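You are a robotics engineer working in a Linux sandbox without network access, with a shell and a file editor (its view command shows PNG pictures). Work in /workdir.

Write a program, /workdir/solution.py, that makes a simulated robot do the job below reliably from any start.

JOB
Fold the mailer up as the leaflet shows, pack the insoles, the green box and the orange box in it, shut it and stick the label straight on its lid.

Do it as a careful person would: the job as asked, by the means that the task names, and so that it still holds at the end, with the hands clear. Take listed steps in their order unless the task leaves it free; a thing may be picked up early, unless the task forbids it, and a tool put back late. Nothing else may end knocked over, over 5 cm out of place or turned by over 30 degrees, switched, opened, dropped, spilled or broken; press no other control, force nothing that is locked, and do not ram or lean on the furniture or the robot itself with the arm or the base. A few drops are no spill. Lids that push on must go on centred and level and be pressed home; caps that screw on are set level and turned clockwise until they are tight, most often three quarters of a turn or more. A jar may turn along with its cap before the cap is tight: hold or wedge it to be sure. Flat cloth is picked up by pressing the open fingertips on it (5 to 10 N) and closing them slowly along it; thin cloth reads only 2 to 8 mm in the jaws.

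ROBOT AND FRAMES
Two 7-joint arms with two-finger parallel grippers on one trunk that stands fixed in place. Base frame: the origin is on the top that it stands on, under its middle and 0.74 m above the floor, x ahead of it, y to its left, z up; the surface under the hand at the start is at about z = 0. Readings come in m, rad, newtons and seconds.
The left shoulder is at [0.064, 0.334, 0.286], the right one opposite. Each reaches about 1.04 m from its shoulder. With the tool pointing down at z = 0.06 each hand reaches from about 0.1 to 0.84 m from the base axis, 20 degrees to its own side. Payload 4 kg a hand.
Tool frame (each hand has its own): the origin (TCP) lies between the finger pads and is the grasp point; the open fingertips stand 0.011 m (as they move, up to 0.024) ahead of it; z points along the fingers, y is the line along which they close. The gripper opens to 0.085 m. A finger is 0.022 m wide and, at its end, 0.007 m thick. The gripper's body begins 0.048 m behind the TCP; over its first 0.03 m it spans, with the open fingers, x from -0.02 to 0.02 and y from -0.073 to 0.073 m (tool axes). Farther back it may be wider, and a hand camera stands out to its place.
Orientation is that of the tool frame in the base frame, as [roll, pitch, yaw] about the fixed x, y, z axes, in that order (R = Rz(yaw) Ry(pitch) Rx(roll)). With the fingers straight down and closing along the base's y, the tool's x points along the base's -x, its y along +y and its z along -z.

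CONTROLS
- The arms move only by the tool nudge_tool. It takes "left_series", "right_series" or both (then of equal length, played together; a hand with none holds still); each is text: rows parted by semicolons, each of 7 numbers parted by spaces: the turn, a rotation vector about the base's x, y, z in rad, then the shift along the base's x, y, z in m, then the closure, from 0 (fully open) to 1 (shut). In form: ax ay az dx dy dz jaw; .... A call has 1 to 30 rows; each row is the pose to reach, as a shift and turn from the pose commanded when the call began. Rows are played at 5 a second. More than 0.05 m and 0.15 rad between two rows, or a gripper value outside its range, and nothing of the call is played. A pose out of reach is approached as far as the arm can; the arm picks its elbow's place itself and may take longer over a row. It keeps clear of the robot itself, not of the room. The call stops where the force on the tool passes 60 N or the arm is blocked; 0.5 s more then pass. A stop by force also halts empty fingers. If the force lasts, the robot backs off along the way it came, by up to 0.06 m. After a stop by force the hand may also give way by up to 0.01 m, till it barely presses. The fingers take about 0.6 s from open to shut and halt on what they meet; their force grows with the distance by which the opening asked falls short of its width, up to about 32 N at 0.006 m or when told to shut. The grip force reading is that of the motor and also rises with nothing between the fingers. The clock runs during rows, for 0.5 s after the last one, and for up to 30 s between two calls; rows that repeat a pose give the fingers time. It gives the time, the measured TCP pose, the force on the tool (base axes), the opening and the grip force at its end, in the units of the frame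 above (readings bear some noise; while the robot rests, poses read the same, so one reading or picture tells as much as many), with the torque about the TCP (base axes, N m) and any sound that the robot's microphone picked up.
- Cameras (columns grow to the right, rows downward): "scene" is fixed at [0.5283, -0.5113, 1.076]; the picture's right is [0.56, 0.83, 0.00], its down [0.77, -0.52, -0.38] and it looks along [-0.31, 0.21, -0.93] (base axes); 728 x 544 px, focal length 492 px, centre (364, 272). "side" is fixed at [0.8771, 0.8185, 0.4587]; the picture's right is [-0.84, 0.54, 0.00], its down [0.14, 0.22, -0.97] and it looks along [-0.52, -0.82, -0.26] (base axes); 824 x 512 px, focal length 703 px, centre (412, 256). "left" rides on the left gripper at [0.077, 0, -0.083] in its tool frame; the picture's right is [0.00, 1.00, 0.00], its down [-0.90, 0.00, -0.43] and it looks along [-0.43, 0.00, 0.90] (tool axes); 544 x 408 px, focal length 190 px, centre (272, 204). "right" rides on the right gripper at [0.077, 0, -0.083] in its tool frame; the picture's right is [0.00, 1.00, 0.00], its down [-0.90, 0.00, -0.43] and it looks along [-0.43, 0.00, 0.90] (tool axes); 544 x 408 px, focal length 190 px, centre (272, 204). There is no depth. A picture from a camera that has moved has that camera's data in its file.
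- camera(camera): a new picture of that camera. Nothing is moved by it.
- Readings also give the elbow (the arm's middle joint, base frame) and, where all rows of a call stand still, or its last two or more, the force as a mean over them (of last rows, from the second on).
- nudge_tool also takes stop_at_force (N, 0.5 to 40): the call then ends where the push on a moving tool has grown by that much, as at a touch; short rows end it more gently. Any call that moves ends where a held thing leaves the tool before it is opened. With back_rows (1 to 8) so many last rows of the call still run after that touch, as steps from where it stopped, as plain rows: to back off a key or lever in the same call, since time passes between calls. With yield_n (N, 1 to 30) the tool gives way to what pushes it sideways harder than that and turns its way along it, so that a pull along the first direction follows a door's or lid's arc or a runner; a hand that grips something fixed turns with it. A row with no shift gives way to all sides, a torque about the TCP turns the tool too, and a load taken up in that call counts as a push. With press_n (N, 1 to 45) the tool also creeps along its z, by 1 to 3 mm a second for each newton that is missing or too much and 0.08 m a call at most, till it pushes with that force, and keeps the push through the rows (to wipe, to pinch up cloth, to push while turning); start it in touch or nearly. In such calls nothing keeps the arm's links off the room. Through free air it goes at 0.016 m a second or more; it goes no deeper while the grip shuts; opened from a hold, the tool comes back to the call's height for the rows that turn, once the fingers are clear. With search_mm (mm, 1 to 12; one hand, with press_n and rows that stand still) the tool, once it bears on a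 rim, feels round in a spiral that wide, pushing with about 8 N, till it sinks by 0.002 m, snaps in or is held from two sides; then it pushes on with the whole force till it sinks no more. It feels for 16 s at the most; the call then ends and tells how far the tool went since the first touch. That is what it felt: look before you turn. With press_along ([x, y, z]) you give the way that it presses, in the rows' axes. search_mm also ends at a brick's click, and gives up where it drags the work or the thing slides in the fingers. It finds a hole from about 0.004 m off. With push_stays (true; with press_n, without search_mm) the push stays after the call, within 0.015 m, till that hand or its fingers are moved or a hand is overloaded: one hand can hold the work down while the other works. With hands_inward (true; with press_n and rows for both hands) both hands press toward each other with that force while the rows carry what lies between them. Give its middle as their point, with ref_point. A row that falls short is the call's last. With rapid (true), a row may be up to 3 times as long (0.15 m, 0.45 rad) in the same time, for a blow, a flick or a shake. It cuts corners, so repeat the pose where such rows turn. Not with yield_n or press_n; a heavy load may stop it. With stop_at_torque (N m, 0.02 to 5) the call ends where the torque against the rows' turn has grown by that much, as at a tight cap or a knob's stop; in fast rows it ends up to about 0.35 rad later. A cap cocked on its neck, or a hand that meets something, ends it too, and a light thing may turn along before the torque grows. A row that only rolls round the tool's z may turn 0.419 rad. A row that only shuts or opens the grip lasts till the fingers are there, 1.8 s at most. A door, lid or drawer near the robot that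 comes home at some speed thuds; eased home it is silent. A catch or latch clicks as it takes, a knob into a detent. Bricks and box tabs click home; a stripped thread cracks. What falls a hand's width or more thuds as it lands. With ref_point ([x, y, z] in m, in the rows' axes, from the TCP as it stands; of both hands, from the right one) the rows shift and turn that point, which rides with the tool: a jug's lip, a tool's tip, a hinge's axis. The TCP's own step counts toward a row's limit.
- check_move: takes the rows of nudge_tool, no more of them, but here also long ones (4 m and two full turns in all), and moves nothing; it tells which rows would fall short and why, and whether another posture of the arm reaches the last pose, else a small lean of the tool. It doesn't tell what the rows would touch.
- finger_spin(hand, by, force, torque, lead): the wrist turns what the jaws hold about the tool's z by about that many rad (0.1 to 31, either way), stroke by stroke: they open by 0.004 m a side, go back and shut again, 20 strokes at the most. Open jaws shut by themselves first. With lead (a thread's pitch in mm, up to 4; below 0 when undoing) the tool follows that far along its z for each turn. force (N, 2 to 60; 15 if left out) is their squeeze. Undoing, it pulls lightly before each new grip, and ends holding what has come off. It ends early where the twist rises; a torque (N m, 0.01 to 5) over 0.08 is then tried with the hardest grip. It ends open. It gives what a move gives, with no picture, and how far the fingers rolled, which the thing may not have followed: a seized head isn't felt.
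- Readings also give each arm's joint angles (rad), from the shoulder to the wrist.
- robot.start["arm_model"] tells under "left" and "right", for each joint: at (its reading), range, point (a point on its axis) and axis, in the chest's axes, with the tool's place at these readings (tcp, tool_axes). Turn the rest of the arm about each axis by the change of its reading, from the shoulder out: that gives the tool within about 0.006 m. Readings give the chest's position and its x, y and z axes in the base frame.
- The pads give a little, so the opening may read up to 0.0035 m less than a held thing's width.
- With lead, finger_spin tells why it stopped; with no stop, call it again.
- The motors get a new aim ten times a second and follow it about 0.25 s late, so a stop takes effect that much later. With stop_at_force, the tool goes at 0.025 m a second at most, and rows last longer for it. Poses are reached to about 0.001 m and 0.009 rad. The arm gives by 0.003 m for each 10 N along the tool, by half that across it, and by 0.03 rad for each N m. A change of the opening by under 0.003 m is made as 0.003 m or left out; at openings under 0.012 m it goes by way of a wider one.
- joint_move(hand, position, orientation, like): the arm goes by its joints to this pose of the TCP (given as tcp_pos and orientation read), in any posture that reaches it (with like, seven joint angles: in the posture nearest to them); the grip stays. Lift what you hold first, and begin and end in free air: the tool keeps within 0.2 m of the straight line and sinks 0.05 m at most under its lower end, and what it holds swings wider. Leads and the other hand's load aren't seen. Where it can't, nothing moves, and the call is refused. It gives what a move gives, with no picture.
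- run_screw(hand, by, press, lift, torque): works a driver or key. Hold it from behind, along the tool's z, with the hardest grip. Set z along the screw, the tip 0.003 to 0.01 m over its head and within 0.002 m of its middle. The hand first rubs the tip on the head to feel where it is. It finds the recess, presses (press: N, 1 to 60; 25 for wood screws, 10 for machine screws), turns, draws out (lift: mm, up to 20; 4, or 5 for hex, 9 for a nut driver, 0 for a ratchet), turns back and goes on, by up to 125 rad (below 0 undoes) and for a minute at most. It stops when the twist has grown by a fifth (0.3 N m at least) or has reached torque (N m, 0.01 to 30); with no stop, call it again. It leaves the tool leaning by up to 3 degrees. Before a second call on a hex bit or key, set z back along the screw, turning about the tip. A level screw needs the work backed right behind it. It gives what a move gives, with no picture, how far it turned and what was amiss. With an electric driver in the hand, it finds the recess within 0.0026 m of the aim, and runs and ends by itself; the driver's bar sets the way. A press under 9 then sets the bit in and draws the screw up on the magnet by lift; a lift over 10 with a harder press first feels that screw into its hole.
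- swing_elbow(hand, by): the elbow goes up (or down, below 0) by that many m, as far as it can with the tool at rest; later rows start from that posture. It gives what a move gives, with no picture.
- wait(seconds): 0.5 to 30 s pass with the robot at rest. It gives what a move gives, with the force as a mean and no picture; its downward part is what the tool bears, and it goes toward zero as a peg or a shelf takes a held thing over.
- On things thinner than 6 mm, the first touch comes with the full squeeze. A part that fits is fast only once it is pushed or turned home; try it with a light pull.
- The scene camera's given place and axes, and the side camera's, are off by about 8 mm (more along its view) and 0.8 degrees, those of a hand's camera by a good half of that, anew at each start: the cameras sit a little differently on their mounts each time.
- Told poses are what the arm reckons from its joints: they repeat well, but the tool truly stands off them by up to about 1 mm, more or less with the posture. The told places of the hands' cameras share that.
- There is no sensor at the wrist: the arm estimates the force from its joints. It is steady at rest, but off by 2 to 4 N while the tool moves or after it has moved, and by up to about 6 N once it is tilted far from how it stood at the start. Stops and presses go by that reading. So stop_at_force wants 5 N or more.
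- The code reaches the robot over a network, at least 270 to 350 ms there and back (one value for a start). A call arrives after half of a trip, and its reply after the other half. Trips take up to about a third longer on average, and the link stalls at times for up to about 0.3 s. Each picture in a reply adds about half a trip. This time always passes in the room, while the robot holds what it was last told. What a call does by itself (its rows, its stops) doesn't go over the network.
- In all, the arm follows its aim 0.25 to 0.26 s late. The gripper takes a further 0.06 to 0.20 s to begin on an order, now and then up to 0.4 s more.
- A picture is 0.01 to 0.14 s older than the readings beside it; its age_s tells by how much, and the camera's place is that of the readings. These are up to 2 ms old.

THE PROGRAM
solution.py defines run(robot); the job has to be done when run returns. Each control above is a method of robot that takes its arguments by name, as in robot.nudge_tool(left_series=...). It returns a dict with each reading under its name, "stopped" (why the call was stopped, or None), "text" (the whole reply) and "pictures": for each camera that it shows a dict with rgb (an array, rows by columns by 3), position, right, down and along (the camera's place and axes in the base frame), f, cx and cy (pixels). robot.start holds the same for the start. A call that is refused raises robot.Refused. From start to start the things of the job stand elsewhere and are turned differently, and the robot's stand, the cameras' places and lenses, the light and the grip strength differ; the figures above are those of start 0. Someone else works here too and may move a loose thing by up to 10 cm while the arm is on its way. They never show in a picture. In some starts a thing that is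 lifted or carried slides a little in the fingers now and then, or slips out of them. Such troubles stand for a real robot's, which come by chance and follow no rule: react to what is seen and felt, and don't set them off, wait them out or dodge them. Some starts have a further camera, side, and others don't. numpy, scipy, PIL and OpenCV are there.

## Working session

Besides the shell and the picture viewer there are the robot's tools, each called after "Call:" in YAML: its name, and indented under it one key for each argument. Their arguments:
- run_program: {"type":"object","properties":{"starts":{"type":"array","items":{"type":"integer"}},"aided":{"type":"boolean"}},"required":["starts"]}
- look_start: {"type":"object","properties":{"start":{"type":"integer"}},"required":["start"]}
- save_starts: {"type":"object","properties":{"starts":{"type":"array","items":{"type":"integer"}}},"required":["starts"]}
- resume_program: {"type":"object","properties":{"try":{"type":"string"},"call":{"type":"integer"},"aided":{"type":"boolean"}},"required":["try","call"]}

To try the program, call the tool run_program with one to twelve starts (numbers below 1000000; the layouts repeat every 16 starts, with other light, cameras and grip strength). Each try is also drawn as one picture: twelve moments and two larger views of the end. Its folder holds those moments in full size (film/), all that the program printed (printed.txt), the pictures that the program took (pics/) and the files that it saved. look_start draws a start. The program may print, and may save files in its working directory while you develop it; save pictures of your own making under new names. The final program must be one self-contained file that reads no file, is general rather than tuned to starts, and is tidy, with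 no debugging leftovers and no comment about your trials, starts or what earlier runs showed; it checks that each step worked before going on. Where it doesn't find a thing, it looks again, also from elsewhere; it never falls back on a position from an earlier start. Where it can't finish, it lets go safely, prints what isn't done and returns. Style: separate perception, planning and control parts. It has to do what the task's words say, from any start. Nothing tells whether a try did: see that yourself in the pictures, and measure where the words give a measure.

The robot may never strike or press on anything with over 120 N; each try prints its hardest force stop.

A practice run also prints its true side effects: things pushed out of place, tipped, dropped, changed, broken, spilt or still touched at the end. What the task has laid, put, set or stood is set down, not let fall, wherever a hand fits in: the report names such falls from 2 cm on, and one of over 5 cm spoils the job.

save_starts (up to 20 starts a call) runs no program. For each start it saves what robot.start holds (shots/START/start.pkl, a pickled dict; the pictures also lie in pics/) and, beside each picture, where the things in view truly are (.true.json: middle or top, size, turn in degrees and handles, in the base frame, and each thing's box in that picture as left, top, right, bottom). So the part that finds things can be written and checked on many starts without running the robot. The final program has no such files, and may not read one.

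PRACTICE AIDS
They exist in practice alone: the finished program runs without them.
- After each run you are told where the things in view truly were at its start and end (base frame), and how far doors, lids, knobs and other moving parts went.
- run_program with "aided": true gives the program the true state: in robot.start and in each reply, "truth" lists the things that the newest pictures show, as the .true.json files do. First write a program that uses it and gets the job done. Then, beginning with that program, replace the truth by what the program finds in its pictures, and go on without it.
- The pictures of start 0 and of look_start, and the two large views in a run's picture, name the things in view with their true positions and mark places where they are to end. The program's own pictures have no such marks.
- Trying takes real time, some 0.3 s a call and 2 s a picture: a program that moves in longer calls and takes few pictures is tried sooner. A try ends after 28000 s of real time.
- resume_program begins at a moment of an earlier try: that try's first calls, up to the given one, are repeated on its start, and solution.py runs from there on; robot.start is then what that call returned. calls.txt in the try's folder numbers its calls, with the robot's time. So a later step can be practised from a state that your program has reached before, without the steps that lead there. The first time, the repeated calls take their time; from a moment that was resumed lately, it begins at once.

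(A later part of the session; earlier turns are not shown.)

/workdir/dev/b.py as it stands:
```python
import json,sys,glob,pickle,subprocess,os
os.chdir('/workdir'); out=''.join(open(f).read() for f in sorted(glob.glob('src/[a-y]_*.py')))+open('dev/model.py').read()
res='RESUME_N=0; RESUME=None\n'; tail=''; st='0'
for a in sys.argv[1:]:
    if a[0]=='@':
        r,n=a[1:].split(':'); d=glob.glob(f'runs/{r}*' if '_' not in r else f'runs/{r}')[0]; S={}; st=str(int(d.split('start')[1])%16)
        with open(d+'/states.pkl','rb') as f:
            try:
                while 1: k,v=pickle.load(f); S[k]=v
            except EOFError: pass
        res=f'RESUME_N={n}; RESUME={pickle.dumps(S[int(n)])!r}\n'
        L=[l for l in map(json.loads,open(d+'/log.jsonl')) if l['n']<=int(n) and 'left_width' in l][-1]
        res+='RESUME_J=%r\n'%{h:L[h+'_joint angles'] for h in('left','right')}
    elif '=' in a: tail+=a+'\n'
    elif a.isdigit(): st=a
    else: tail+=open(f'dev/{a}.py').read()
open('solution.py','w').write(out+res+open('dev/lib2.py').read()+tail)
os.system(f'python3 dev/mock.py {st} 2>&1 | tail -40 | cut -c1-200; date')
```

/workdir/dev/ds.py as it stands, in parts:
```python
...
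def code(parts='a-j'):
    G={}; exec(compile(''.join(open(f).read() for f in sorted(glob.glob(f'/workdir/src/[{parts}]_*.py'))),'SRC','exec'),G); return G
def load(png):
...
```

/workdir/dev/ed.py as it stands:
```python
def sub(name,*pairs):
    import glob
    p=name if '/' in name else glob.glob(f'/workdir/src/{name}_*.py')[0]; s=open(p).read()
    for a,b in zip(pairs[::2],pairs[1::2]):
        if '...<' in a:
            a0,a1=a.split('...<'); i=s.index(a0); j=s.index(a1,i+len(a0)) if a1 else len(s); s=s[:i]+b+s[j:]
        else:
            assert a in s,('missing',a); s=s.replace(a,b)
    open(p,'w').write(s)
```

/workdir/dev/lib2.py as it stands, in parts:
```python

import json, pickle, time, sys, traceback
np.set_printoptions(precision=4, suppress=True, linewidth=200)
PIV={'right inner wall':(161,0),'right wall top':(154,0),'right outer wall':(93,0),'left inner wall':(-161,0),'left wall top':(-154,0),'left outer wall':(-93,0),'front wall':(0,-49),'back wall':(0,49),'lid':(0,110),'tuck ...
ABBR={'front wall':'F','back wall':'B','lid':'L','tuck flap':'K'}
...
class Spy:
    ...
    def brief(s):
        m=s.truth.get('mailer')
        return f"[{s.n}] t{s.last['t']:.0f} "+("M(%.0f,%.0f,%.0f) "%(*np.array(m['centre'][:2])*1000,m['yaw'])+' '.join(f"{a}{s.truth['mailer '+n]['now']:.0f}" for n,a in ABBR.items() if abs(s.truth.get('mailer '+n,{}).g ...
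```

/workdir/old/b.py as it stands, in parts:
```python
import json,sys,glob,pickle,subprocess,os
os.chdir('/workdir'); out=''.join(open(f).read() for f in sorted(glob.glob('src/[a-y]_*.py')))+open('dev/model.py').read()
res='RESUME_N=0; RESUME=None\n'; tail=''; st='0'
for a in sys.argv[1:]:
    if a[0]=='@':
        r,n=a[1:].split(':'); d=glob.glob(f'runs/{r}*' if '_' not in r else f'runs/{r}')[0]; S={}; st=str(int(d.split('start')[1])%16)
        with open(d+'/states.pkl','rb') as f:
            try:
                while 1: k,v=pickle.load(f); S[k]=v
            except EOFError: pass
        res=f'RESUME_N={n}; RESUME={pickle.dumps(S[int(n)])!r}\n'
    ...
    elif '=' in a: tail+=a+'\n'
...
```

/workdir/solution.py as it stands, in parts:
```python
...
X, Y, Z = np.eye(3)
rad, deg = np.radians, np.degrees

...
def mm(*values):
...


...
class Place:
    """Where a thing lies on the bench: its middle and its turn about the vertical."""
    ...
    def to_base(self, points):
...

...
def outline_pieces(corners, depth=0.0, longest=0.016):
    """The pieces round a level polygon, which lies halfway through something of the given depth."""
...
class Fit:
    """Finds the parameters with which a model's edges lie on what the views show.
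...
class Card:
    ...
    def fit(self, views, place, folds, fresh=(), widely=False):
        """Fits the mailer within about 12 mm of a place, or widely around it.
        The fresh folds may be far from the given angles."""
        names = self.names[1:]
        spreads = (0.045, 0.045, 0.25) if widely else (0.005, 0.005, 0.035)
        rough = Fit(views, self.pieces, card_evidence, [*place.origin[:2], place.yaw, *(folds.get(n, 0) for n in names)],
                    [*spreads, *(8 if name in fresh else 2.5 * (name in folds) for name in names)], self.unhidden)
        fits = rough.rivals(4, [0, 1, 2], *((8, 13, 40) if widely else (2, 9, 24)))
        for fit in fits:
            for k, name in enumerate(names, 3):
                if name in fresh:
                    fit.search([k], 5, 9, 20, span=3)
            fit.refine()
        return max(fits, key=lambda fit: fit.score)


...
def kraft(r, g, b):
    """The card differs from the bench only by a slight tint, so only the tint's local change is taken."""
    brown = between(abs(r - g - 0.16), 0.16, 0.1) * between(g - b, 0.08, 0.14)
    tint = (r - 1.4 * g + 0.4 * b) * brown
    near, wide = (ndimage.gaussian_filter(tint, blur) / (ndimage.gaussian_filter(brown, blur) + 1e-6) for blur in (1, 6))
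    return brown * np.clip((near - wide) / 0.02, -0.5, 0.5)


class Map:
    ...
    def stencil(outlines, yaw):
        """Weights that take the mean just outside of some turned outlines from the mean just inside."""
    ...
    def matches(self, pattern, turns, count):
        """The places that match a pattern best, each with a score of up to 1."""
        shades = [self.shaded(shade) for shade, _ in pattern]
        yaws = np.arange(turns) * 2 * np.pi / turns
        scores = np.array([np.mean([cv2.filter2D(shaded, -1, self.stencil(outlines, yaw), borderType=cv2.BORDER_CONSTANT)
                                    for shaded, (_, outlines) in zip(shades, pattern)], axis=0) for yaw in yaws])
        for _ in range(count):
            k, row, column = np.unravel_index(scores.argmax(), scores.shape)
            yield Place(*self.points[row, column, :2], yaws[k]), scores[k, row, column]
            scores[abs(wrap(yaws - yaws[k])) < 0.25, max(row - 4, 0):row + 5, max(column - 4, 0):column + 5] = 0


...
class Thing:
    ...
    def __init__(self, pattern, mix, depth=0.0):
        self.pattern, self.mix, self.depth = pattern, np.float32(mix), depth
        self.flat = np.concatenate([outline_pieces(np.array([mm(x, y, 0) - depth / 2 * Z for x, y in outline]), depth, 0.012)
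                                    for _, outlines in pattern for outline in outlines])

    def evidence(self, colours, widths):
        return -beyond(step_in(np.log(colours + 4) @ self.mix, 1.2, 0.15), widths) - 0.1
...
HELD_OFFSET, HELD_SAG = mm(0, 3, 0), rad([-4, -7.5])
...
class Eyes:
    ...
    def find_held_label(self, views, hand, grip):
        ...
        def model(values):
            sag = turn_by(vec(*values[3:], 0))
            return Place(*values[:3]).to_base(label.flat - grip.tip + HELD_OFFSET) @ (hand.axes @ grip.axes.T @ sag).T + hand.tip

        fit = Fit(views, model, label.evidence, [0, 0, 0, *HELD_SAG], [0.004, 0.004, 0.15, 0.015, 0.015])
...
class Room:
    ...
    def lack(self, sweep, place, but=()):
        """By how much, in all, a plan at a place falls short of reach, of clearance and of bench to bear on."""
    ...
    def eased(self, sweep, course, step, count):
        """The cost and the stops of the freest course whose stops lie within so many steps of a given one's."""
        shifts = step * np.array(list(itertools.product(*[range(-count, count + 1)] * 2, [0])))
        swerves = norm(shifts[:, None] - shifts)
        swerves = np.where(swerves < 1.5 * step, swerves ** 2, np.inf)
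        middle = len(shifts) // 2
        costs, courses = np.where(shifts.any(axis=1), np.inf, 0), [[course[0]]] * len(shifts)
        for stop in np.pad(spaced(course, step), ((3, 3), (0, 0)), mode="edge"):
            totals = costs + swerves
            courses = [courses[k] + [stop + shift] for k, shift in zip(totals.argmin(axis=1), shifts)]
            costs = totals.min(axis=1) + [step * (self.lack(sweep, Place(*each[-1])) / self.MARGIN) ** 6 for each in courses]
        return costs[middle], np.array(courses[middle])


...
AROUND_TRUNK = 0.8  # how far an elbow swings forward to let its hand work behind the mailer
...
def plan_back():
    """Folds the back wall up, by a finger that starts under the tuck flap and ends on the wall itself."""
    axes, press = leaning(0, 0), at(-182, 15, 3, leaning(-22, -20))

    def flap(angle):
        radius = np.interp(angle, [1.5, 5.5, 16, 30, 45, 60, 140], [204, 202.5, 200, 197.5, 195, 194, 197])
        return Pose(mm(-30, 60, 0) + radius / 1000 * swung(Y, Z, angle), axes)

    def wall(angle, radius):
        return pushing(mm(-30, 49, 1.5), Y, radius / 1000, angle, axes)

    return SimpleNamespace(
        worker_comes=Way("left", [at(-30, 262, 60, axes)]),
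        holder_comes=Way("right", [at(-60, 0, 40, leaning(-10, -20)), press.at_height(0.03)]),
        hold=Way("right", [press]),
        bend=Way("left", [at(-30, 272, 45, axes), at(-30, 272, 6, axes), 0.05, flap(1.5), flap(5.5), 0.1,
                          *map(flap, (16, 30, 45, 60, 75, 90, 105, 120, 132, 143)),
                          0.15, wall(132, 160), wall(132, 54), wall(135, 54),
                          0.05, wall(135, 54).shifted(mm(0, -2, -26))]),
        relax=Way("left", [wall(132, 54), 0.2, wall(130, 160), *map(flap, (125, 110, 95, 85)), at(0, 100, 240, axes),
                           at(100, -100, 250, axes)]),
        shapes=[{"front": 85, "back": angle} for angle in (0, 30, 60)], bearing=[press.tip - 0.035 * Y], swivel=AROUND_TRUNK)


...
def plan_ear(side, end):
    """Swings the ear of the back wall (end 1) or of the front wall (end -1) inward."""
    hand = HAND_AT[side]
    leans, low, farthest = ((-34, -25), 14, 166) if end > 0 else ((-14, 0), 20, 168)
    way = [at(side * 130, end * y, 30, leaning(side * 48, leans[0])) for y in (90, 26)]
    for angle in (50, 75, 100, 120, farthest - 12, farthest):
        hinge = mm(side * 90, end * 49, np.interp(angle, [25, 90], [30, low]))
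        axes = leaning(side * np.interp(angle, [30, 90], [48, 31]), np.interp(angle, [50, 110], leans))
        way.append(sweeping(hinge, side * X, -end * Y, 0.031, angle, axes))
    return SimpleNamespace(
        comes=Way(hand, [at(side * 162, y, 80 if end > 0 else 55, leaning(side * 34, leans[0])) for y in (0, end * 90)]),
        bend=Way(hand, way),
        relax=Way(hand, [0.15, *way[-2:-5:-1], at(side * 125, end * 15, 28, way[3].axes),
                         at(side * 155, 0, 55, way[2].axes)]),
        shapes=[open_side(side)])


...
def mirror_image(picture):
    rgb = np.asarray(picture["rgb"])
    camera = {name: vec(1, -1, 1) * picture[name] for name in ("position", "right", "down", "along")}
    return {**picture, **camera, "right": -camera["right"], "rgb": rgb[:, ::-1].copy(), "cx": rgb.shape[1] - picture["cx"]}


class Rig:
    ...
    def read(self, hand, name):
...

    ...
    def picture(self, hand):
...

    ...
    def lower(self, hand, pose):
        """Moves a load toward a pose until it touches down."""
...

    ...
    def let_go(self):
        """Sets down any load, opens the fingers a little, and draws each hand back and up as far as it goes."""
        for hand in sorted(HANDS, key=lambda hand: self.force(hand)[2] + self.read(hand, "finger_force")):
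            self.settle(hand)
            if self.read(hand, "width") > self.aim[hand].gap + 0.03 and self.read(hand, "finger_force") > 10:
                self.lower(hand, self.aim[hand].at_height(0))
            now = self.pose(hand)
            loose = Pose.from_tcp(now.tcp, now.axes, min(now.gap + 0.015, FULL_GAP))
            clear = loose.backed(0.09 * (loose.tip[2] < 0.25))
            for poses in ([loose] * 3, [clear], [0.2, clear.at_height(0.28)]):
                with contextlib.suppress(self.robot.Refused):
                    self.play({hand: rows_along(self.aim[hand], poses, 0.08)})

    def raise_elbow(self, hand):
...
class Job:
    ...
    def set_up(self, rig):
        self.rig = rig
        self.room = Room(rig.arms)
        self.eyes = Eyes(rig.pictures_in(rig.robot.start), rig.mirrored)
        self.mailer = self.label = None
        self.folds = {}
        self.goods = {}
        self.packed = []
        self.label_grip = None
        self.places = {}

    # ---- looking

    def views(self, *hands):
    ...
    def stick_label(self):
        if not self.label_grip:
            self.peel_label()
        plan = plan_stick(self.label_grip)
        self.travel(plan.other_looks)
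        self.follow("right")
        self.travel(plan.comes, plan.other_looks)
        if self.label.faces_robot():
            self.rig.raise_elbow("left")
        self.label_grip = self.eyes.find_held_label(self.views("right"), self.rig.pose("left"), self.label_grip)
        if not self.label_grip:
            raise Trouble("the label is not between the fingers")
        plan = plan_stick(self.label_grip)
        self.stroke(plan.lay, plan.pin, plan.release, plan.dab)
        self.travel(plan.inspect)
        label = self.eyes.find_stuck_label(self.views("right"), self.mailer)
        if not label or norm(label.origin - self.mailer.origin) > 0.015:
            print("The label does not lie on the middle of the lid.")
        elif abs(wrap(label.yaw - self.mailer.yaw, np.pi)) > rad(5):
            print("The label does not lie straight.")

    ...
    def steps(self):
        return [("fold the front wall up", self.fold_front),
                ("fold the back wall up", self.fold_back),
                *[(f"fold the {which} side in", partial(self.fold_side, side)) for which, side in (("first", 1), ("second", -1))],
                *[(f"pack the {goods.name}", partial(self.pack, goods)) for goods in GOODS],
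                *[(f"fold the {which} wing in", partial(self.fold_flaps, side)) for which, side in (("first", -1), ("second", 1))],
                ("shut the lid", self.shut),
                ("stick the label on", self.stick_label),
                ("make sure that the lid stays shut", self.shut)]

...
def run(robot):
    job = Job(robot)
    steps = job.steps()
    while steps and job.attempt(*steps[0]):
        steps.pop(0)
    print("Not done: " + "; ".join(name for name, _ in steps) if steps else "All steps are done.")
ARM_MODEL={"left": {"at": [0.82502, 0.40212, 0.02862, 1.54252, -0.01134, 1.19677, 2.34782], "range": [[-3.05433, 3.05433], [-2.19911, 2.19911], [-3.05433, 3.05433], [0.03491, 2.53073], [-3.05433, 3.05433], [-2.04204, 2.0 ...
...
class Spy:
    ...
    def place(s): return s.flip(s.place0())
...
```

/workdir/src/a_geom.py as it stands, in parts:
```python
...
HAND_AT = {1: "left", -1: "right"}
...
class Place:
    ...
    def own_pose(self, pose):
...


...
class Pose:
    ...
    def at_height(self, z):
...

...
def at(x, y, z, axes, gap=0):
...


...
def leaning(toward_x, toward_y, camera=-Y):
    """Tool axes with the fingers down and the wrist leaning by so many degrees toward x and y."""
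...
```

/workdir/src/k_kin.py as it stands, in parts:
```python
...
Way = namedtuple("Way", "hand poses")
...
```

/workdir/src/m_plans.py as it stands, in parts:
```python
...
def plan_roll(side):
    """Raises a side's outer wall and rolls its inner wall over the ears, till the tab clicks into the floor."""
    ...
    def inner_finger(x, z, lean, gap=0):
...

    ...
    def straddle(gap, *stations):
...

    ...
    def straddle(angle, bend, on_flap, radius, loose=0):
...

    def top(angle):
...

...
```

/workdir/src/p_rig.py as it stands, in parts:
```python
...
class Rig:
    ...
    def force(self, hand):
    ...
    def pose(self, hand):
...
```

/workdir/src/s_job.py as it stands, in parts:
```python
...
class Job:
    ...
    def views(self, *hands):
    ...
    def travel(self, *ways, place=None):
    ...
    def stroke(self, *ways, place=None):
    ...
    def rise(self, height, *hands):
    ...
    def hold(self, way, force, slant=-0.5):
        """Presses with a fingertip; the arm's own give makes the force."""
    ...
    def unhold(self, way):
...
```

```bash
cd /workdir && PYTHONPATH=dev python3 - <<'EOF'
from ed import sub
sub('m','''    def straddle(gap, *stations):
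        return [inner_finger(*station, gap) for station in stations]
''','''    def straddle(gap, *stations):
        return [inner_finger(*station, gap) for station in stations]

    def over_top(z, gap=0):
        return at(side * 88, -5, z, leaning(0, -15), gap)
''','''                           at(side * 89.5, -12, 122, leaning(0, -15), 40)]),
''','''                           at(side * 89.5, -12, 122, leaning(0, -15), 40)]),
        press_home=Way(hand, [over_top(100), over_top(72), 0.04, *[over_top(62)] * 4, 0.1, over_top(110)]),
''')
sub('m','''    def over_top(z, gap=0):
        return at(side * 88, -5, z, leaning(0, -15), gap)''','''    def over_top(z):
        return at(side * 88, -5, z, leaning(0, -15))''')
sub('s','''        self.stroke(roll.release)
''','''        self.stroke(roll.release)
        if self.rig.clicks > clicks:
            self.stroke(roll.press_home)
''')
EOF
cat > dev/t3.py <<'EOF'

def presstest(s,j):
    roll=plan_roll(1); print(s.brief())
    j.stroke(Way('left',roll.press_home.poses[:-2])); print(j.rig.force('left'),j.mailer.own_pose(j.rig.pose('left')).tip,s.brief())
    j.stroke(Way('left',roll.press_home.poses[-2:])); print(s.brief())
    j.travel(roll.looks); j.views('left'); print(s.brief())
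EOF
python3 dev/b.py real t3 @087_start950014:94 FROM=3 TO=2 'DO="presstest(s,j)"'
```

```text
[94] t0 M(295,-161,82) F90 B89 K23 Ef+89 Eb+90 O+90 T+79 I+100 Ef--10 Eb--14
[0. 0. 0.] [ 0.088 -0.005  0.062] [95] t3 M(295,-161,82) F90 B89 K23 Ef+89 Eb+90 O+90 T+79 I+100 Ef--10 Eb--14
[96] t4 M(295,-161,82) F90 B89 K23 Ef+89 Eb+90 O+90 T+79 I+100 Ef--10 Eb--14
[98] t6 M(295,-161,82) F90 B89 K23 Ef+89 Eb+90 O+90 T+79 I+100 Ef--10 Eb--14
[98] t6 M(295,-161,82) F90 B89 K23 Ef+89 Eb+90 O+90 T+79 I+100 Ef--10 Eb--14
mock ok, t 6
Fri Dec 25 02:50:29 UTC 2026
```

Call:
resume_program:
  try: "087_start950014"
  call: 94
  aided: true

```text
start 950014: the program ran to its end; ended at 247 s after 4 calls; force stops 0; side effects: order box is still touched; order box front is still touched; picture: runs/088_start950014/film.png
truly, at the start (base frame, m): mailer middle [0.222, -0.173, 0.002], turned 75.0 degrees; insoles middle [0.076, -0.592, 0.017], turned 94.0 degrees; mailer inside top [0.218, -0.172, 0.003], turned 75.0 degrees; green box middle [0.156, -0.586, 0.017], turned 94.0 degrees; orange box middle [0.241, -0.58, 0.017], turned 94.0 degrees; label middle [0.179, 0.109, 0.075], turned 105.0 degrees; work t-shirt middle [-0.052, -0.832, 0.048], its own corners (two of the hem, then the upper outer ends) [[-0.061, -0.738, 0.008], [-0.033, -0.842, 0.006], [-0.181, -0.751, 0.016], [0.007, -0.763, 0.005]], the middle of its top edge [-0.085, -0.942, 0.008], 12% lying open; laundry tub middle [-0.075, -0.84, 0.043], turned -180.0 degrees; goods board middle [0.151, -0.587, 0.005], turned 94.0 degrees; mailer right front ear middle [0.327, -0.086, 0.002], turned to -0.0 degrees (shut 90.0, open 0.0); mailer right inner wall middle [0.272, 0.011, 0.002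], turned to -0.0 degrees (shut 90.0, open 0.0); mailer right wall top middle [0.263, -0.021, 0.002], turned to -0.0 degrees (shut 90.0, open 0.0); mailer front wall middle [0.299, -0.194, 0.002], turned to 0.0 degrees (shut 90.0, open 0.0); mailer right outer wall middle [0.255, -0.054, 0.002], turned to -0.0 degrees (shut 90.0, open 0.0)
truly, at the end (base frame, m): mailer middle [0.295, -0.161, 0.002], turned 82.0 degrees; insoles middle [0.076, -0.592, 0.017], turned 94.0 degrees; mailer inside top [0.291, -0.161, 0.003], turned 82.0 degrees; green box middle [0.156, -0.586, 0.017], turned 94.0 degrees; orange box middle [0.241, -0.58, 0.017], turned 94.0 degrees; label middle [0.179, 0.109, 0.075], turned 105.0 degrees; mailer front wall middle [0.343, -0.168, 0.032], turned to 90.1 degrees (shut 90.0, open 0.0); mailer left front ear middle [0.331, -0.279, 0.03], turned to -10.4 degrees (shut 90.0, open 0.0); mailer right wall top middle [0.308, -0.072, 0.063], turned to 79.3 degrees (shut 90.0, open 0.0); mailer right lid wing middle [0.26, -0.051, 0.11], turned to 1.4 degrees (shut 90.0, open 0.0); mailer left outer wall middle [0.277, -0.284, 0.002], turned to 0.4 degrees (shut 90.0, open 0.0); mailer right outer wall middle [0.308, -0.069, 0.032], turned to 89.6 degrees (shut 90.0, open 0.0); mailer right inner wall middle [0.307, -0.076, 0.034], turned to 99.9 degrees (shut 90.0, open 0.0); mailer right front ear middle [0.335, -0.076, 0.031], turned to 89.4 degrees (shut 90.0, open 0.0); mailer right back ear middle [0.28, -0.068, 0.031], turned to 89.4 degrees (shut 90.0, open 0.0); mailer back wall middle [0.246, -0.154, 0.032], turned to 88.9 degrees (shut 90.0, open 0.0)
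truly, parts that move: mailer right front ear turns from 90 (shut) to 0 (open) degrees: -0 at the start, -25.2 to 163.3 on the way, 89.4 at the end; mailer right inner wall turns from 90 (shut) to 0 (open) degrees: -0 at the start, -0 to 119.9 on the way, 99.9 at the end; mailer right wall top turns from 90 (shut) to 0 (open) degrees: -0 at the start, -0 to 82.6 on the way, 79.3 at the end; mailer front wall turns from 90 (shut) to 0 (open) degrees: 0 at the start, 0 to 145.5 on the way, 90.1 at the end; mailer right outer wall turns from 90 (shut) to 0 (open) degrees: -0 at the start, -0 to 90.6 on the way, 89.6 at the end; mailer left front ear turns from 90 (shut) to 0 (open) degrees: -0 at the start, -25.2 to -0 on the way, -10.4 at the end; mailer left inner wall turns from 90 (shut) to 0 (open) degrees: -0 at the start, -0 to 1.1 on the way, 1 at the end; mailer left wall top turns from 90 (shut) to 0 (open) degrees: -0 at the start, -1 to -0 on the way, -0.9 at the end
[94] t241 M(295,-161,82) F90 B89 K23 Ef+89 Eb+90 O+90 T+79 I+100 Ef--10 Eb--14
[-1.   0.1  9.7] [ 0.0866 -0.0052  0.0669] [95] t243 M(295,-161,82) F90 B89 K23 Ef+90 Eb+90 O+90 T+79 I+100 Ef--10 Eb--14
[96] t245 M(295,-161,82) F90 B89 K23 Ef+89 Eb+89 O+90 T+79 I+100 Ef--10 Eb--14
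[98] t246 M(295,-161,82) F90 B89 K23 Ef+89 Eb+89 O+90 T+79 I+100 Ef--10 Eb--14
[98] t246 M(295,-161,82) F90 B89 K23 Ef+89 Eb+89 O+90 T+79 I+100 Ef--10 Eb--14
minsup 0.00 maxerr
```

```bash
cd /workdir && cat > dev/t3.py <<'EOF'

def presstest(s,j):
    roll=plan_roll(1); o=lambda z,x=86:at(x,-5,z,leaning(0,-15)); j.stroke(Way('left',[o(100),o(72)]))
    for z in(60,56,52):
        j.stroke(Way('left',[0.04,*[o(z)]*4])); s.camera(camera='scene'); print(z,j.rig.force('left'),j.mailer.own_pose(j.rig.pose('left')).tip,s.brief())
        j.stroke(Way('left',[o(75)])); s.camera(camera='scene'); print(s.brief())
    o=lambda z,x=80:at(x,-5,z,leaning(-10,-15))
    for z in(56,):
        j.stroke(Way('left',[o(75),0.04,*[o(z)]*4])); s.camera(camera='scene'); print(z,j.rig.force('left'),j.mailer.own_pose(j.rig.pose('left')).tip,s.brief())
        j.stroke(Way('left',[o(75)])); s.camera(camera='scene'); print(s.brief())
EOF
python3 dev/b.py real t3 @087_start950014:94 FROM=3 TO=2 'DO="presstest(s,j)"' | tail -3
```

```text
[111] t14 M(295,-161,82) F90 B89 K23 Ef+89 Eb+90 O+90 T+79 I+100 Ef--10 Eb--14
mock ok, t 14
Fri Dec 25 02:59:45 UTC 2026
```

Call:
resume_program:
  try: "087_start950014"
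  call: 94
  aided: true

```text
start 950014: the program ran to its end; ended at 260 s after 17 calls; force stops 0; side effects: order box is still touched; order box front is still touched; picture: runs/089_start950014/film.png
truly, at the start (base frame, m): mailer middle [0.222, -0.173, 0.002], turned 75.0 degrees; insoles middle [0.076, -0.592, 0.017], turned 94.0 degrees; mailer inside top [0.218, -0.172, 0.003], turned 75.0 degrees; green box middle [0.156, -0.586, 0.017], turned 94.0 degrees; orange box middle [0.241, -0.58, 0.017], turned 94.0 degrees; label middle [0.179, 0.109, 0.075], turned 105.0 degrees; work t-shirt middle [-0.052, -0.832, 0.048], its own corners (two of the hem, then the upper outer ends) [[-0.061, -0.738, 0.008], [-0.033, -0.842, 0.006], [-0.181, -0.751, 0.016], [0.007, -0.763, 0.005]], the middle of its top edge [-0.085, -0.942, 0.008], 12% lying open; laundry tub middle [-0.075, -0.84, 0.043], turned -180.0 degrees; goods board middle [0.151, -0.587, 0.005], turned 94.0 degrees; mailer right front ear middle [0.327, -0.086, 0.002], turned to -0.0 degrees (shut 90.0, open 0.0); mailer right inner wall middle [0.272, 0.011, 0.002], turned to -0.0 degrees (shut 90.0, open 0.0); mailer right wall top middle [0.263, -0.021, 0.002], turned to -0.0 degrees (shut 90.0, open 0.0); mailer front wall middle [0.299, -0.194, 0.002], turned to 0.0 degrees (shut 90.0, open 0.0); mailer right outer wall middle [0.255, -0.054, 0.002], turned to -0.0 degrees (shut 90.0, open 0.0)
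truly, at the end (base frame, m): mailer middle [0.295, -0.161, 0.002], turned 82.0 degrees; insoles middle [0.076, -0.592, 0.017], turned 94.0 degrees; mailer inside top [0.291, -0.161, 0.003], turned 82.0 degrees; green box middle [0.156, -0.586, 0.017], turned 94.0 degrees; orange box middle [0.241, -0.58, 0.017], turned 94.0 degrees; label middle [0.179, 0.109, 0.075], turned 105.0 degrees; mailer right wall top middle [0.308, -0.072, 0.062], turned to 92.6 degrees (shut 90.0, open 0.0); mailer front wall middle [0.343, -0.168, 0.032], turned to 90.1 degrees (shut 90.0, open 0.0); mailer left front ear middle [0.331, -0.279, 0.031], turned to -10.4 degrees (shut 90.0, open 0.0); mailer right inner wall middle [0.307, -0.076, 0.033], turned to 86.7 degrees (shut 90.0, open 0.0); mailer right lid wing middle [0.26, -0.051, 0.11], turned to 1.4 degrees (shut 90.0, open 0.0); mailer right outer wall middle [0.308, -0.069, 0.032], turned to 89.5 degrees (shut 90.0, open 0.0); mailer right front ear middle [0.335, -0.076, 0.03], turned to 89.4 degrees (shut 90.0, open 0.0); mailer left outer wall middle [0.277, -0.284, 0.002], turned to 0.5 degrees (shut 90.0, open 0.0); mailer lid middle [0.245, -0.154, 0.11], turned to 0.4 degrees (shut 90.0, open 0.0); mailer back wall middle [0.246, -0.154, 0.032], turned to 88.9 degrees (shut 90.0, open 0.0)
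truly, parts that move: mailer right front ear turns from 90 (shut) to 0 (open) degrees: -0 at the start, -0 to 90.1 on the way, 89.4 at the end; mailer right inner wall turns from 90 (shut) to 0 (open) degrees: -0 at the start, -0 to 100.8 on the way, 86.7 at the end; mailer right wall top turns from 90 (shut) to 0 (open) degrees: -0 at the start, -0 to 94.1 on the way, 92.6 at the end; mailer front wall turns from 90 (shut) to 0 (open) degrees: 0 at the start, 0 to 90.1 on the way, 90.1 at the end; mailer right outer wall turns from 90 (shut) to 0 (open) degrees: -0 at the start, -0 to 90.4 on the way, 89.5 at the end; mailer left front ear turns from 90 (shut) to 0 (open) degrees: -10.4 at the start, -10.4 to -10.4 on the way, -10.4 at the end; mailer right lid wing turns from 90 (shut) to 0 (open) degrees: 1.4 at the start, 1.4 to 1.4 on the way, 1.4 at the end; mailer left outer wall turns from 90 (shut) to 0 (open) degrees: 0.4 at the start, 0.4 to 0.5 on the way, 0.5 at the end
60 [-1.4 -0.1 11.9] [ 0.0841 -0.0054  0.066 ] [97] t244 M(295,-161,82) F90 B89 K23 Ef+89 Eb+90 O+90 T+80 I+99 Ef--10 Eb--14
[99] t246 M(295,-161,82) F90 B89 K23 Ef+89 Eb+90 O+90 T+81 I+98 Ef--10 Eb--14
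56 [-3.1  3.6 18. ] [ 0.0849 -0.0051  0.0655] [101] t248 M(295,-161,82) F90 B89 K23 Ef+90 Eb+90 O+90 T+94 I+86 Ef--10 Eb--14
[103] t250 M(295,-161,82) F90 B89 K23 Ef+89 Eb+90 O+90 T+93 I+86 Ef--10 Eb--14
52 [-1.   3.8 22.9] [ 0.0851 -0.0053  0.0651] [105] t252 M(295,-161,82) F90 B89 K23 Ef+90 Eb+90 O+90 T+94 I+86 Ef--10 Eb--14
[107] t254 M(295,-161,82) F90 B89 K23 Ef+89 Eb+90 O+90 T+93 I+86 Ef--10 Eb--14
56 [1.  1.1 2.7] [ 0.0791 -0.0051  0.0584] [109] t257 M(295,-161,82) F90 B89 K23 Ef+89 Eb+90 O+90 T+93 I+87 Ef--10 Eb--14
[111] t259 M(295,-161,82) F90 B89 K23 Ef+89 Eb+90 O+90 T+93 I+87 Ef--10 Eb--14
[111] t259 M(295,-161,82) F90 B89 K23 Ef+89 Eb+90 O+90 T+93 I+87 Ef--10 Eb--14
minsup 0.00 maxerr
```

```bash
cd /workdir && PYTHONPATH=dev python3 - <<'EOF'
from ed import sub
sub('m','''
    def over_top(z):
        return at(side * 88, -5, z, leaning(0, -15))
''','',
'''    hand, behind = HAND_AT[side], leaning(side * 20, -18)
''','''    hand, behind, top = HAND_AT[side], leaning(side * 20, -18), at(side * 87, -5, 63, leaning(0, -15))
''',
'''        press_home=Way(hand, [over_top(100), over_top(72), 0.04, *[over_top(62)] * 4, 0.1, over_top(110)]),
''','''        over_top=Way(hand, [top.at_height(0.1)]),
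        press_home=Way(hand, [top]),
''')
sub('s','''        if self.rig.clicks > clicks:
            self.stroke(roll.press_home)
''','',
'''"back": 89}, [hand], sprung, within=20)
''','''"back": 89}, [hand], sprung, within=20)
        self.travel(roll.over_top)
        self.hold(roll.press_home, 25, slant=0)
        self.unhold(roll.press_home)
        self.rise(0.1, hand)
''')
EOF
awk 'length>120{print FILENAME": "FNR": "length}' src/*.py; cat src/c_edges.py src/d_mount.py
```

```text
src/e_card.py: 80: 121
src/f_map.py: 50: 121
src/f_map.py: 84: 121
src/g_things.py: 16: 125
src/h_eyes.py: 91: 129
src/k_kin.py: 224: 125
src/m_plans.py: 145: 125
src/m_plans.py: 185: 121
src/p_rig.py: 13: 123
src/s_job.py: 538: 130
src/s_job.py: 540: 131


# ======================================================================================================
# Perception: fitting the edges of a model to pictures
# ======================================================================================================
# A model's edges are cut into pieces. A piece is four points: its two ends, a point a little outside of
# its middle, and its middle moved to one face of the card (the middle itself on an edge without depth).
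# A model is a function from its parameters to an array of pieces.

PROFILE_STEP = 0.5  # pixels
PROFILE_MARGIN = 7


class View:
    """A picture and its camera; the columns of axes are the picture's right, its down and the line of sight."""

    def __init__(self, picture, position=None, axes=None, balls=()):
        self.rgb = np.asarray(picture["rgb"], np.float32)
        self.focal, self.centre = picture["f"], vec(picture["cx"], picture["cy"]) - 0.5
        self.position = vec(*picture["position"]) if position is None else position
        self.axes = np.transpose([picture[name] for name in ("right", "down", "along")]) if axes is None else axes
        self.balls = np.reshape(balls, (-1, 4))
        self.middling = min(np.median(brightness(self.rgb[::4, ::4])), np.log(130))

    def project(self, points):
        seen = (points - self.position) @ self.axes
        return self.centre + self.focal * seen[..., :2] / np.maximum(seen[..., 2:], 1e-4)

    def colours(self, pixels):
        """The colours at a grid of pixels."""
        pixels = np.clip(pixels, -9999, 9999).astype(np.float32)
        return cv2.remap(self.rgb, pixels, None, cv2.INTER_LINEAR, borderMode=cv2.BORDER_REPLICATE)

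    def tones(self, colours):
        """The logarithms of some colours, counted from the picture's middling brightness."""
        return np.log(colours + 4) - self.middling

    def shows(self, points):
        """Which points are inside the picture and not behind a hand."""
        pixels = self.project(points)
        inside = np.all((pixels > 1) & (pixels < vec(*self.rgb.shape[1::-1]) - 2), axis=-1)
        rays, balls = points - self.position, self.balls[:, :3] - self.position
        along = unit(rays) @ balls.T
        behind = (norm(balls) ** 2 - along ** 2 < self.balls[:, 3] ** 2) & (0 < along) & (along < norm(rays)[..., None])
        return inside & ~behind.any(axis=-1)


def brightness(rgb):
    return np.log(rgb.mean(axis=-1) + 6)


def redness(rgb):
    """A tint that is higher on the card than on the bench, in the light and in the shade."""
    return np.log(rgb + 4) @ np.float32([1, -1.4, 0.4])


def outline_pieces(corners, depth=0.0, longest=0.016):
    """The pieces round a level polygon, which lies halfway through something of the given depth."""
    ahead = np.roll(corners, -1, axis=0)
    up = Z * np.sign(np.cross(corners, ahead)[:, 2].sum())
    pieces = []
    for start, end in zip(corners, ahead):
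        stops = np.linspace(start, end, int(np.ceil(norm(end - start) / longest)) + 1)
        for a, b in itertools.pairwise(stops):
            middle = (a + b) / 2
            pieces.append([a, b, middle + 0.001 * np.cross(unit(b - a), up), middle + depth / 2 * Z])
    return np.array(pieces)


def step_in(tones, blur, floor):
    """How clearly a tone steps up at each place along some profiles, from -1 to 1.
    Slopes, such as soft shadows, do not count, and steps under floor count little."""
    blur /= PROFILE_STEP
    rise = ndimage.gaussian_filter1d(tones, blur, order=1, mode="nearest") * blur * np.sqrt(2 * np.pi)
    up, down = (ndimage.white_tophat(np.maximum(way, 0), size=(1, int(6 * blur) | 1)) for way in (rise, -rise))
    rise = up - down
    return rise / np.hypot(ndimage.maximum_filter1d(abs(rise), int(6 * blur) | 1), floor)


def beyond(steps, pixels):
    """Some profiles' values so many pixels farther out."""
    places = np.arange(steps.shape[1]) + np.rint(pixels[:, None] / PROFILE_STEP).astype(int)
    return np.take_along_axis(steps, np.clip(places, 0, steps.shape[1] - 1), axis=1)


class Profiles:
    """What some views show across the pieces of a model: for each piece and each shift of it, a score."""

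    def __init__(self, fit, values, free, reach):
        pieces = fit.model(values)
        nudged = [fit.model(values + 0.01 * fit.spreads * (np.arange(len(values)) == k)) for k in free]
        middles = np.array([each[:, :2].mean(axis=1) for each in (pieces, *nudged)])
        shifts = np.arange(-reach - PROFILE_MARGIN, reach + PROFILE_MARGIN + PROFILE_STEP / 2, PROFILE_STEP)
        parts = []
        for view in fit.views:
            index = np.flatnonzero(view.shows(pieces[:, :2]).all(axis=1) & fit.unhidden(values, pieces, view))
            index = index[norm(np.diff(view.project(pieces[index, :2]), axis=1)[:, 0]) > 3]
            if len(index):
                colours, normals, widths, lengths = self.sample(view, pieces[index], shifts)
                pixels = view.project(middles[:, index])
                slopes = ((pixels[1:] - pixels[0]) * normals).sum(axis=-1).T / 0.01
                scale = view.focal / norm(middles[0, index] - view.position) / 1000
                parts.append((fit.evidence(colours, widths), slopes, scale,
                              np.sqrt(np.minimum(lengths / 20, 1)), index))
        if not parts:
            parts = [(np.zeros((0, len(shifts))), np.zeros((0, len(free))), *np.zeros((3, 0), int))]
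        # slopes: pixels for one spread of each free parameter; scale: pixels for a millimetre
        scores, self.slopes, self.scale, self.weights, self.index = map(np.concatenate, zip(*parts))
        inner = abs(shifts) <= reach
        self.shifts, self.scores = shifts[inner], scores[:, inner]

    @staticmethod
    def sample(view, pieces, shifts):
        """The mean colours along each piece, outward from the rim of the face that is seen;
        also, in the picture, that outward direction, the width of the cut face and the piece's length."""
        middle = pieces[:, :2].mean(axis=1)
        outward, up, eye = pieces[:, 2] - middle, pieces[:, 3] - middle, view.position - middle
        up = up * np.sign((up * eye).sum(axis=1, keepdims=True))
        cut_seen = (outward * eye).sum(axis=1, keepdims=True) > 0
        a, b, outside, under = view.project(np.array([pieces[:, 0], pieces[:, 1], middle + outward - up * cut_seen,
                                                      middle - 2 * up]) + up)
        normals = unit(b - a)[:, ::-1] * [1, -1]
        normals *= np.sign(((outside - a) * normals).sum(axis=1, keepdims=True))
        across = shifts[:, None] * normals[:, None]
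        colours = np.mean([view.colours(point[:, None] + across) for point in np.linspace(a, b, 12)[1:-1]], axis=0)
        return colours, normals, np.maximum(((under - a) * normals).sum(axis=1), 0), norm(b - a)

    def total(self, changes):
        """The score for each of some changes of the free parameters, counted in their spreads."""
        places = np.rint((changes @ self.slopes.T - self.shifts[0]) / PROFILE_STEP).astype(int)
        within = (places >= 0) & (places < len(self.shifts))
        return (self.scores[np.arange(len(self.scores)), places * within] * within) @ self.weights


class Fit:
    """Finds the parameters with which a model's edges lie on what the views show.
    expected and spreads tell what is known beforehand; a parameter without spread is fixed."""

    def __init__(self, views, model, evidence, expected, spreads, unhidden=lambda *_: True):
        self.views, self.model, self.evidence, self.unhidden = views, model, evidence, unhidden
        self.expected, self.spreads = vec(*expected), vec(*spreads)
        self.values = self.expected.copy()
        self.score = self.support = 0

    def strain(self, values):
        return (values - self.expected) / np.maximum(self.spreads, 1e-9)

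    def search(self, free, cells, steps, reach, span=2.5):
        """Tries a grid of values for some parameters, span spreads each way, and returns them best first.
        The pictures are read anew for each of so many cells; each cell is searched in so many steps."""
        def grid(count):
            return np.array(list(itertools.product((2 * np.arange(count) + 1) / count - 1, repeat=len(free))))

        changes, options = span / cells * grid(steps), []
        for cell in span * grid(cells):
            values = self.values.copy()
            values[free] += cell * self.spreads[free]
            scores = Profiles(self, values, free, reach).total(changes)
            scores = scores - 0.25 * norm(self.strain(values)[free] + changes) ** 2
            values[free] += changes[scores.argmax()] * self.spreads[free]
            options.append((scores.max(), values))
        options = [values for _, values in sorted(options, key=lambda option: -option[0])]
        self.values = options[0].copy()
        return options

    def rivals(self, count, *search):
        """Copies of the fit, begun at the best values of a search."""
        fits = []
        for values in self.search(*search)[:count]:
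            fits.append(copy.copy(self))
            fits[-1].values = values
        return fits

    def refine(self, roughness=0.7, sharpness=1.0):
        """Draws each piece to the best edge near it, by least squares.
        roughness is the model's own error in mm; sharpness below 1 trusts the edges more."""
        free = np.flatnonzero(self.spreads)
        for windows in ((3, 2.5, 2, 1.5), (2, 1.5, 1.2), (1.5, 1.2, 1, 1)):
            seen, change = Profiles(self, self.values, free, 7), np.zeros(len(free))
            error = np.hypot(0.6, roughness * seen.scale)
            for window in windows:
                misses = seen.shifts - (seen.slopes @ change)[:, None]
                near = np.exp(-0.5 * (misses / (window * error[:, None])) ** 2)
                rated = seen.scores * near ** 0.2
                best = np.arange(len(misses)), rated.argmax(axis=1)
                summit = np.exp(12 * rated) * (abs(misses - misses[best][:, None]) < 1.1)
                sure = np.maximum(seen.scores[best], 0) * near[best]
                pull = seen.slopes.T * sure * seen.weights / (sharpness * error) ** 2
                stiffness = pull @ seen.slopes + np.eye(len(free))
                force = pull @ ((summit * misses).sum(axis=1) / summit.sum(axis=1))
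                change += np.linalg.solve(stiffness, force - self.strain(self.values)[free] - change)
            self.values[free] += change * self.spreads[free]
        self.score = seen.total(change) - 0.25 * norm(self.strain(self.values)) ** 2
        self.support = sure @ seen.weights / (seen.weights.sum() + 2)


# ======================================================================================================
# Perception: where the hand cameras sit
# ======================================================================================================

# Straight stretches of one half of the open gripper's outline, as its camera sees it: mm in the tool frame.
GRIPPER_OUTLINE = np.reshape([
    (14.1, -69.5, -58.4, 14.0, -71.8, -42.0), (9.2, -65.6, -34.9, 9.3, -59.6, -32.8),
    (9.0, -54.4, -21.7, 9.0, -54.3, -3.7), (11.7, -47.8, 6.9, 11.4, -41.9, 6.9),
    (9.1, -41.0, 7.4, -9.9, -42.3, 9.7), (-8.4, -41.6, 7.9, -8.4, -41.5, -23.7),
    (18.6, -29.5, -48.9, 18.6, -25.3, -53.9), (12.3, -13.2, -49.4, 12.2, -7.6, -49.4),
    (12.4, -5.6, -50.0, 12.4, -0.3, -51.4), (19.2, -29.6, -66.5, 19.1, -38.2, -56.4),
    (-8.2, -59.8, -40.7, -10.0, -58.9, -56.8)], (-1, 2, 3)) / 1000


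def find_mount(pictures, pose):
    """A hand camera's position and axes in the tool frame, from the open gripper in some of its pictures.
    The last picture was taken at the given pose."""
    told = View(pictures[-1])
    position, axes = (told.position - pose.tcp) @ pose.axes, pose.axes.T @ told.axes
    ends = np.concatenate([GRIPPER_OUTLINE, GRIPPER_OUTLINE[:, ::-1] * [1, -1, 1]])
    pieces = np.array([(a, b, (a + b) / 2 + 0.001 * unit(np.cross(b - a, a - position)), (a + b) / 2) for a, b in ends])
    rough = Fit([View(picture, position, axes) for picture in pictures],
                lambda values: (pieces - position - values[:3]) @ turn_by(values[3:]) + position,
                lambda colours, _: step_in(brightness(colours), 1.0, 0.25), np.zeros(6), [0.0065] * 3 + [0.005] * 3)
    fits = rough.rivals(12, [0, 1, 2], 7, 13, 45, 3)
    for fit in 2 * fits:
        fit.refine(roughness=0, sharpness=0.3)
    fit = max(fits, key=lambda fit: fit.score)
    return (position + fit.values[:3], turn_by(fit.values[3:]) @ axes) if fit.support > 0.48 else None
```

```bash
cd /workdir && PYTHONPATH=dev python3 - <<'EOF'
from ed import sub
sub('e','''        rough = Fit(views, self.pieces, card_evidence, [*place.origin[:2], place.yaw, *(folds.get(n, 0) for n in names)],
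''','''        rough = Fit(views, self.pieces, card_evidence,
                    [*place.origin[:2], place.yaw, *(folds.get(name, 0) for name in names)],
''')
sub('f','''    near, wide = (ndimage.gaussian_filter(tint, blur) / (ndimage.gaussian_filter(brown, blur) + 1e-6) for blur in (1, 6))
''','''    near, wide = (ndimage.gaussian_filter(tint, blur) / (ndimage.gaussian_filter(brown, blur) + 1e-6)
                  for blur in (1, 6))
''',
'''        scores = np.array([np.mean([cv2.filter2D(shaded, -1, self.stencil(outlines, yaw), borderType=cv2.BORDER_CONSTANT)
                                    for shaded, (_, outlines) in zip(shades, pattern)], axis=0) for yaw in yaws])
''','''        scores = np.array([
            np.mean([cv2.filter2D(shaded, -1, self.stencil(outlines, yaw), borderType=cv2.BORDER_CONSTANT)
                     for shaded, (_, outlines) in zip(shades, pattern)], axis=0) for yaw in yaws])
''')
sub('g','''        self.flat = np.concatenate([outline_pieces(np.array([mm(x, y, 0) - depth / 2 * Z for x, y in outline]), depth, 0.012)
                                    for _, outlines in pattern for outline in outlines])
''','''        self.flat = np.concatenate([
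            outline_pieces(np.array([mm(x, y, 0) - depth / 2 * Z for x, y in outline]), depth, 0.012)
            for _, outlines in pattern for outline in outlines])
''')
sub('h','''            return Place(*values[:3]).to_base(label.flat - grip.tip + HELD_OFFSET) @ (hand.axes @ grip.axes.T @ sag).T + hand.tip
''','''            from_fingers = Place(*values[:3]).to_base(label.flat - grip.tip + HELD_OFFSET)
            return from_fingers @ (hand.axes @ grip.axes.T @ sag).T + hand.tip
''')
sub('k','''            costs = totals.min(axis=1) + [step * (self.lack(sweep, Place(*each[-1])) / self.MARGIN) ** 6 for each in courses]
''','''            lacks = np.array([self.lack(sweep, Place(*(stop + shift))) for shift in shifts])
            costs = totals.min(axis=1) + step * (lacks / self.MARGIN) ** 6
''')
sub('m','''for angle in (0, 30, 60)], bearing=[press.tip - 0.035 * Y], swivel=AROUND_TRUNK)''','''for angle in (0, 30, 60)],
        bearing=[press.tip - 0.035 * Y], swivel=AROUND_TRUNK)''',
'''leaning(side * 34, leans[0])) for y in (0, end * 90)]),''','''leaning(side * 34, leans[0]))
                         for y in (0, end * 90)]),''')
sub('p','''    return {**picture, **camera, "right": -camera["right"], "rgb": rgb[:, ::-1].copy(), "cx": rgb.shape[1] - picture["cx"]}
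''','''    camera["right"] *= -1
    return {**picture, **camera, "rgb": rgb[:, ::-1].copy(), "cx": rgb.shape[1] - picture["cx"]}
''',
'''                self.lower(hand, self.aim[hand].at_height(0))
''','''                with contextlib.suppress(self.robot.Refused):
                    self.lower(hand, self.aim[hand].at_height(0))
''')
sub('s','''                *[(f"fold the {which} side in", partial(self.fold_side, side)) for which, side in (("first", 1), ("second", -1))],
''','''                ("fold the first side in", partial(self.fold_side, 1)),
                ("fold the second side in", partial(self.fold_side, -1)),
''',
'''                *[(f"fold the {which} wing in", partial(self.fold_flaps, side)) for which, side in (("first", -1), ("second", 1))],
''','''                ("fold the tuck flap and the first wing in", partial(self.fold_flaps, -1)),
                ("fold the second wing in", partial(self.fold_flaps, 1)),
''',
'''        self.places = {}

''','''        self.places = {}
        self.undone = []

''',
'''            print("The label does not lie on the middle of the lid.")''','''            self.undone.append("get the label on the middle of the lid")''',
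'''            print("The label does not lie straight.")''','''            self.undone.append("get the label straight")''',
'''    print("Not done: " + "; ".join(name for name, _ in steps) if steps else "All steps are done.")''',
'''    undone = job.undone + [name for name, _ in steps]
    print("Not done: " + "; ".join(undone) if undone else "All steps are done.")''')
EOF
awk 'length>120{print FILENAME": "FNR": "length}' src/*.py; python3 dev/b.py real 4; python3 dev/b.py real 8 | tail -5; cat src/[a-y]_*.py > solution.py; python3 -m pyflakes solution.py 2>&1 | head; python3 -c "
import ast,re,collections
s=open('/workdir/solution.py').read(); t=ast.parse(s)
names=[n.name for n in ast.walk(t) if isinstance(n,(ast.FunctionDef,ast.ClassDef))]+[x.id for n in t.body if isinstance(n,ast.Assign) for x in ast.walk(n.targets[0]) if isinstance(x,ast.Name)]
print([n for n in names if len(re.findall(r'\b'+n+r'\b',s))<2], len(s.splitlines()))"; grep -n -i "start [0-9]\|trial\|debug\|layout\|open(" solution.py
```

```text
CLOSE lift_edge:lift 0.008 0.011
0:22 1:55 NEAR label left lift_edge:lift 0.007 row 4 20 pt 69 299
2:103 3:152 4:169 5:186 6:203 7:231 8:247 9:263 10:282 11:284 [284] t562 M(222,-276,87) 
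mock ok, t 562
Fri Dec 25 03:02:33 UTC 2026
8:299 9:315 NEAR mailer leaflet right stick_label:release -0.002 row 13 16 pt 298 299
10:337 11:339 dict_values(['258,-175,81', '277,-180,86', '291,-310,127', '291,-310,127', '255,-120,103', '255,-120,103', '280,-183,88', '255,-160,108', '249,-150,106', '234,-257,88', '223,-154,113', '
[339] t676 M(103,165,-75) 
mock ok, t 676
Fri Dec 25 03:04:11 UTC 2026
python3.13: No module named pyflakes
['deg'] 2261
```

```bash
cd /workdir && PYTHONPATH=dev python3 - <<'EOF'
from ed import sub
sub('a','rad, deg = np.radians, np.degrees','rad = np.radians')
sub('dev/lib2.py','import json, pickle, time, sys, traceback\n','import json, pickle, time, sys, traceback\ndeg=np.degrees\n')
sub('dev/ds.py',"G={}; exec(","G={'deg':np.degrees}; exec(")
EOF
python3 dev/b.py real 3 | tail -3; cat src/[a-y]_*.py > solution.py; grep -n "\bdeg\b" solution.py; python3 -c "import runpy; g=runpy.run_path('solution.py'); print(g['run'])"; cp solution.py cand_090.py; rm -rf src_bak8; cp -r src src_bak8
```

```text
2:102 3:151 4:168 5:185 6:202 7:229 8:245 9:261 10:280 11:282 [282] t551 M(228,-204,115) 
mock ok, t 551
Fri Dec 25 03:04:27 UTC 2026
<function run at 0x7fc19f0953a0>
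```

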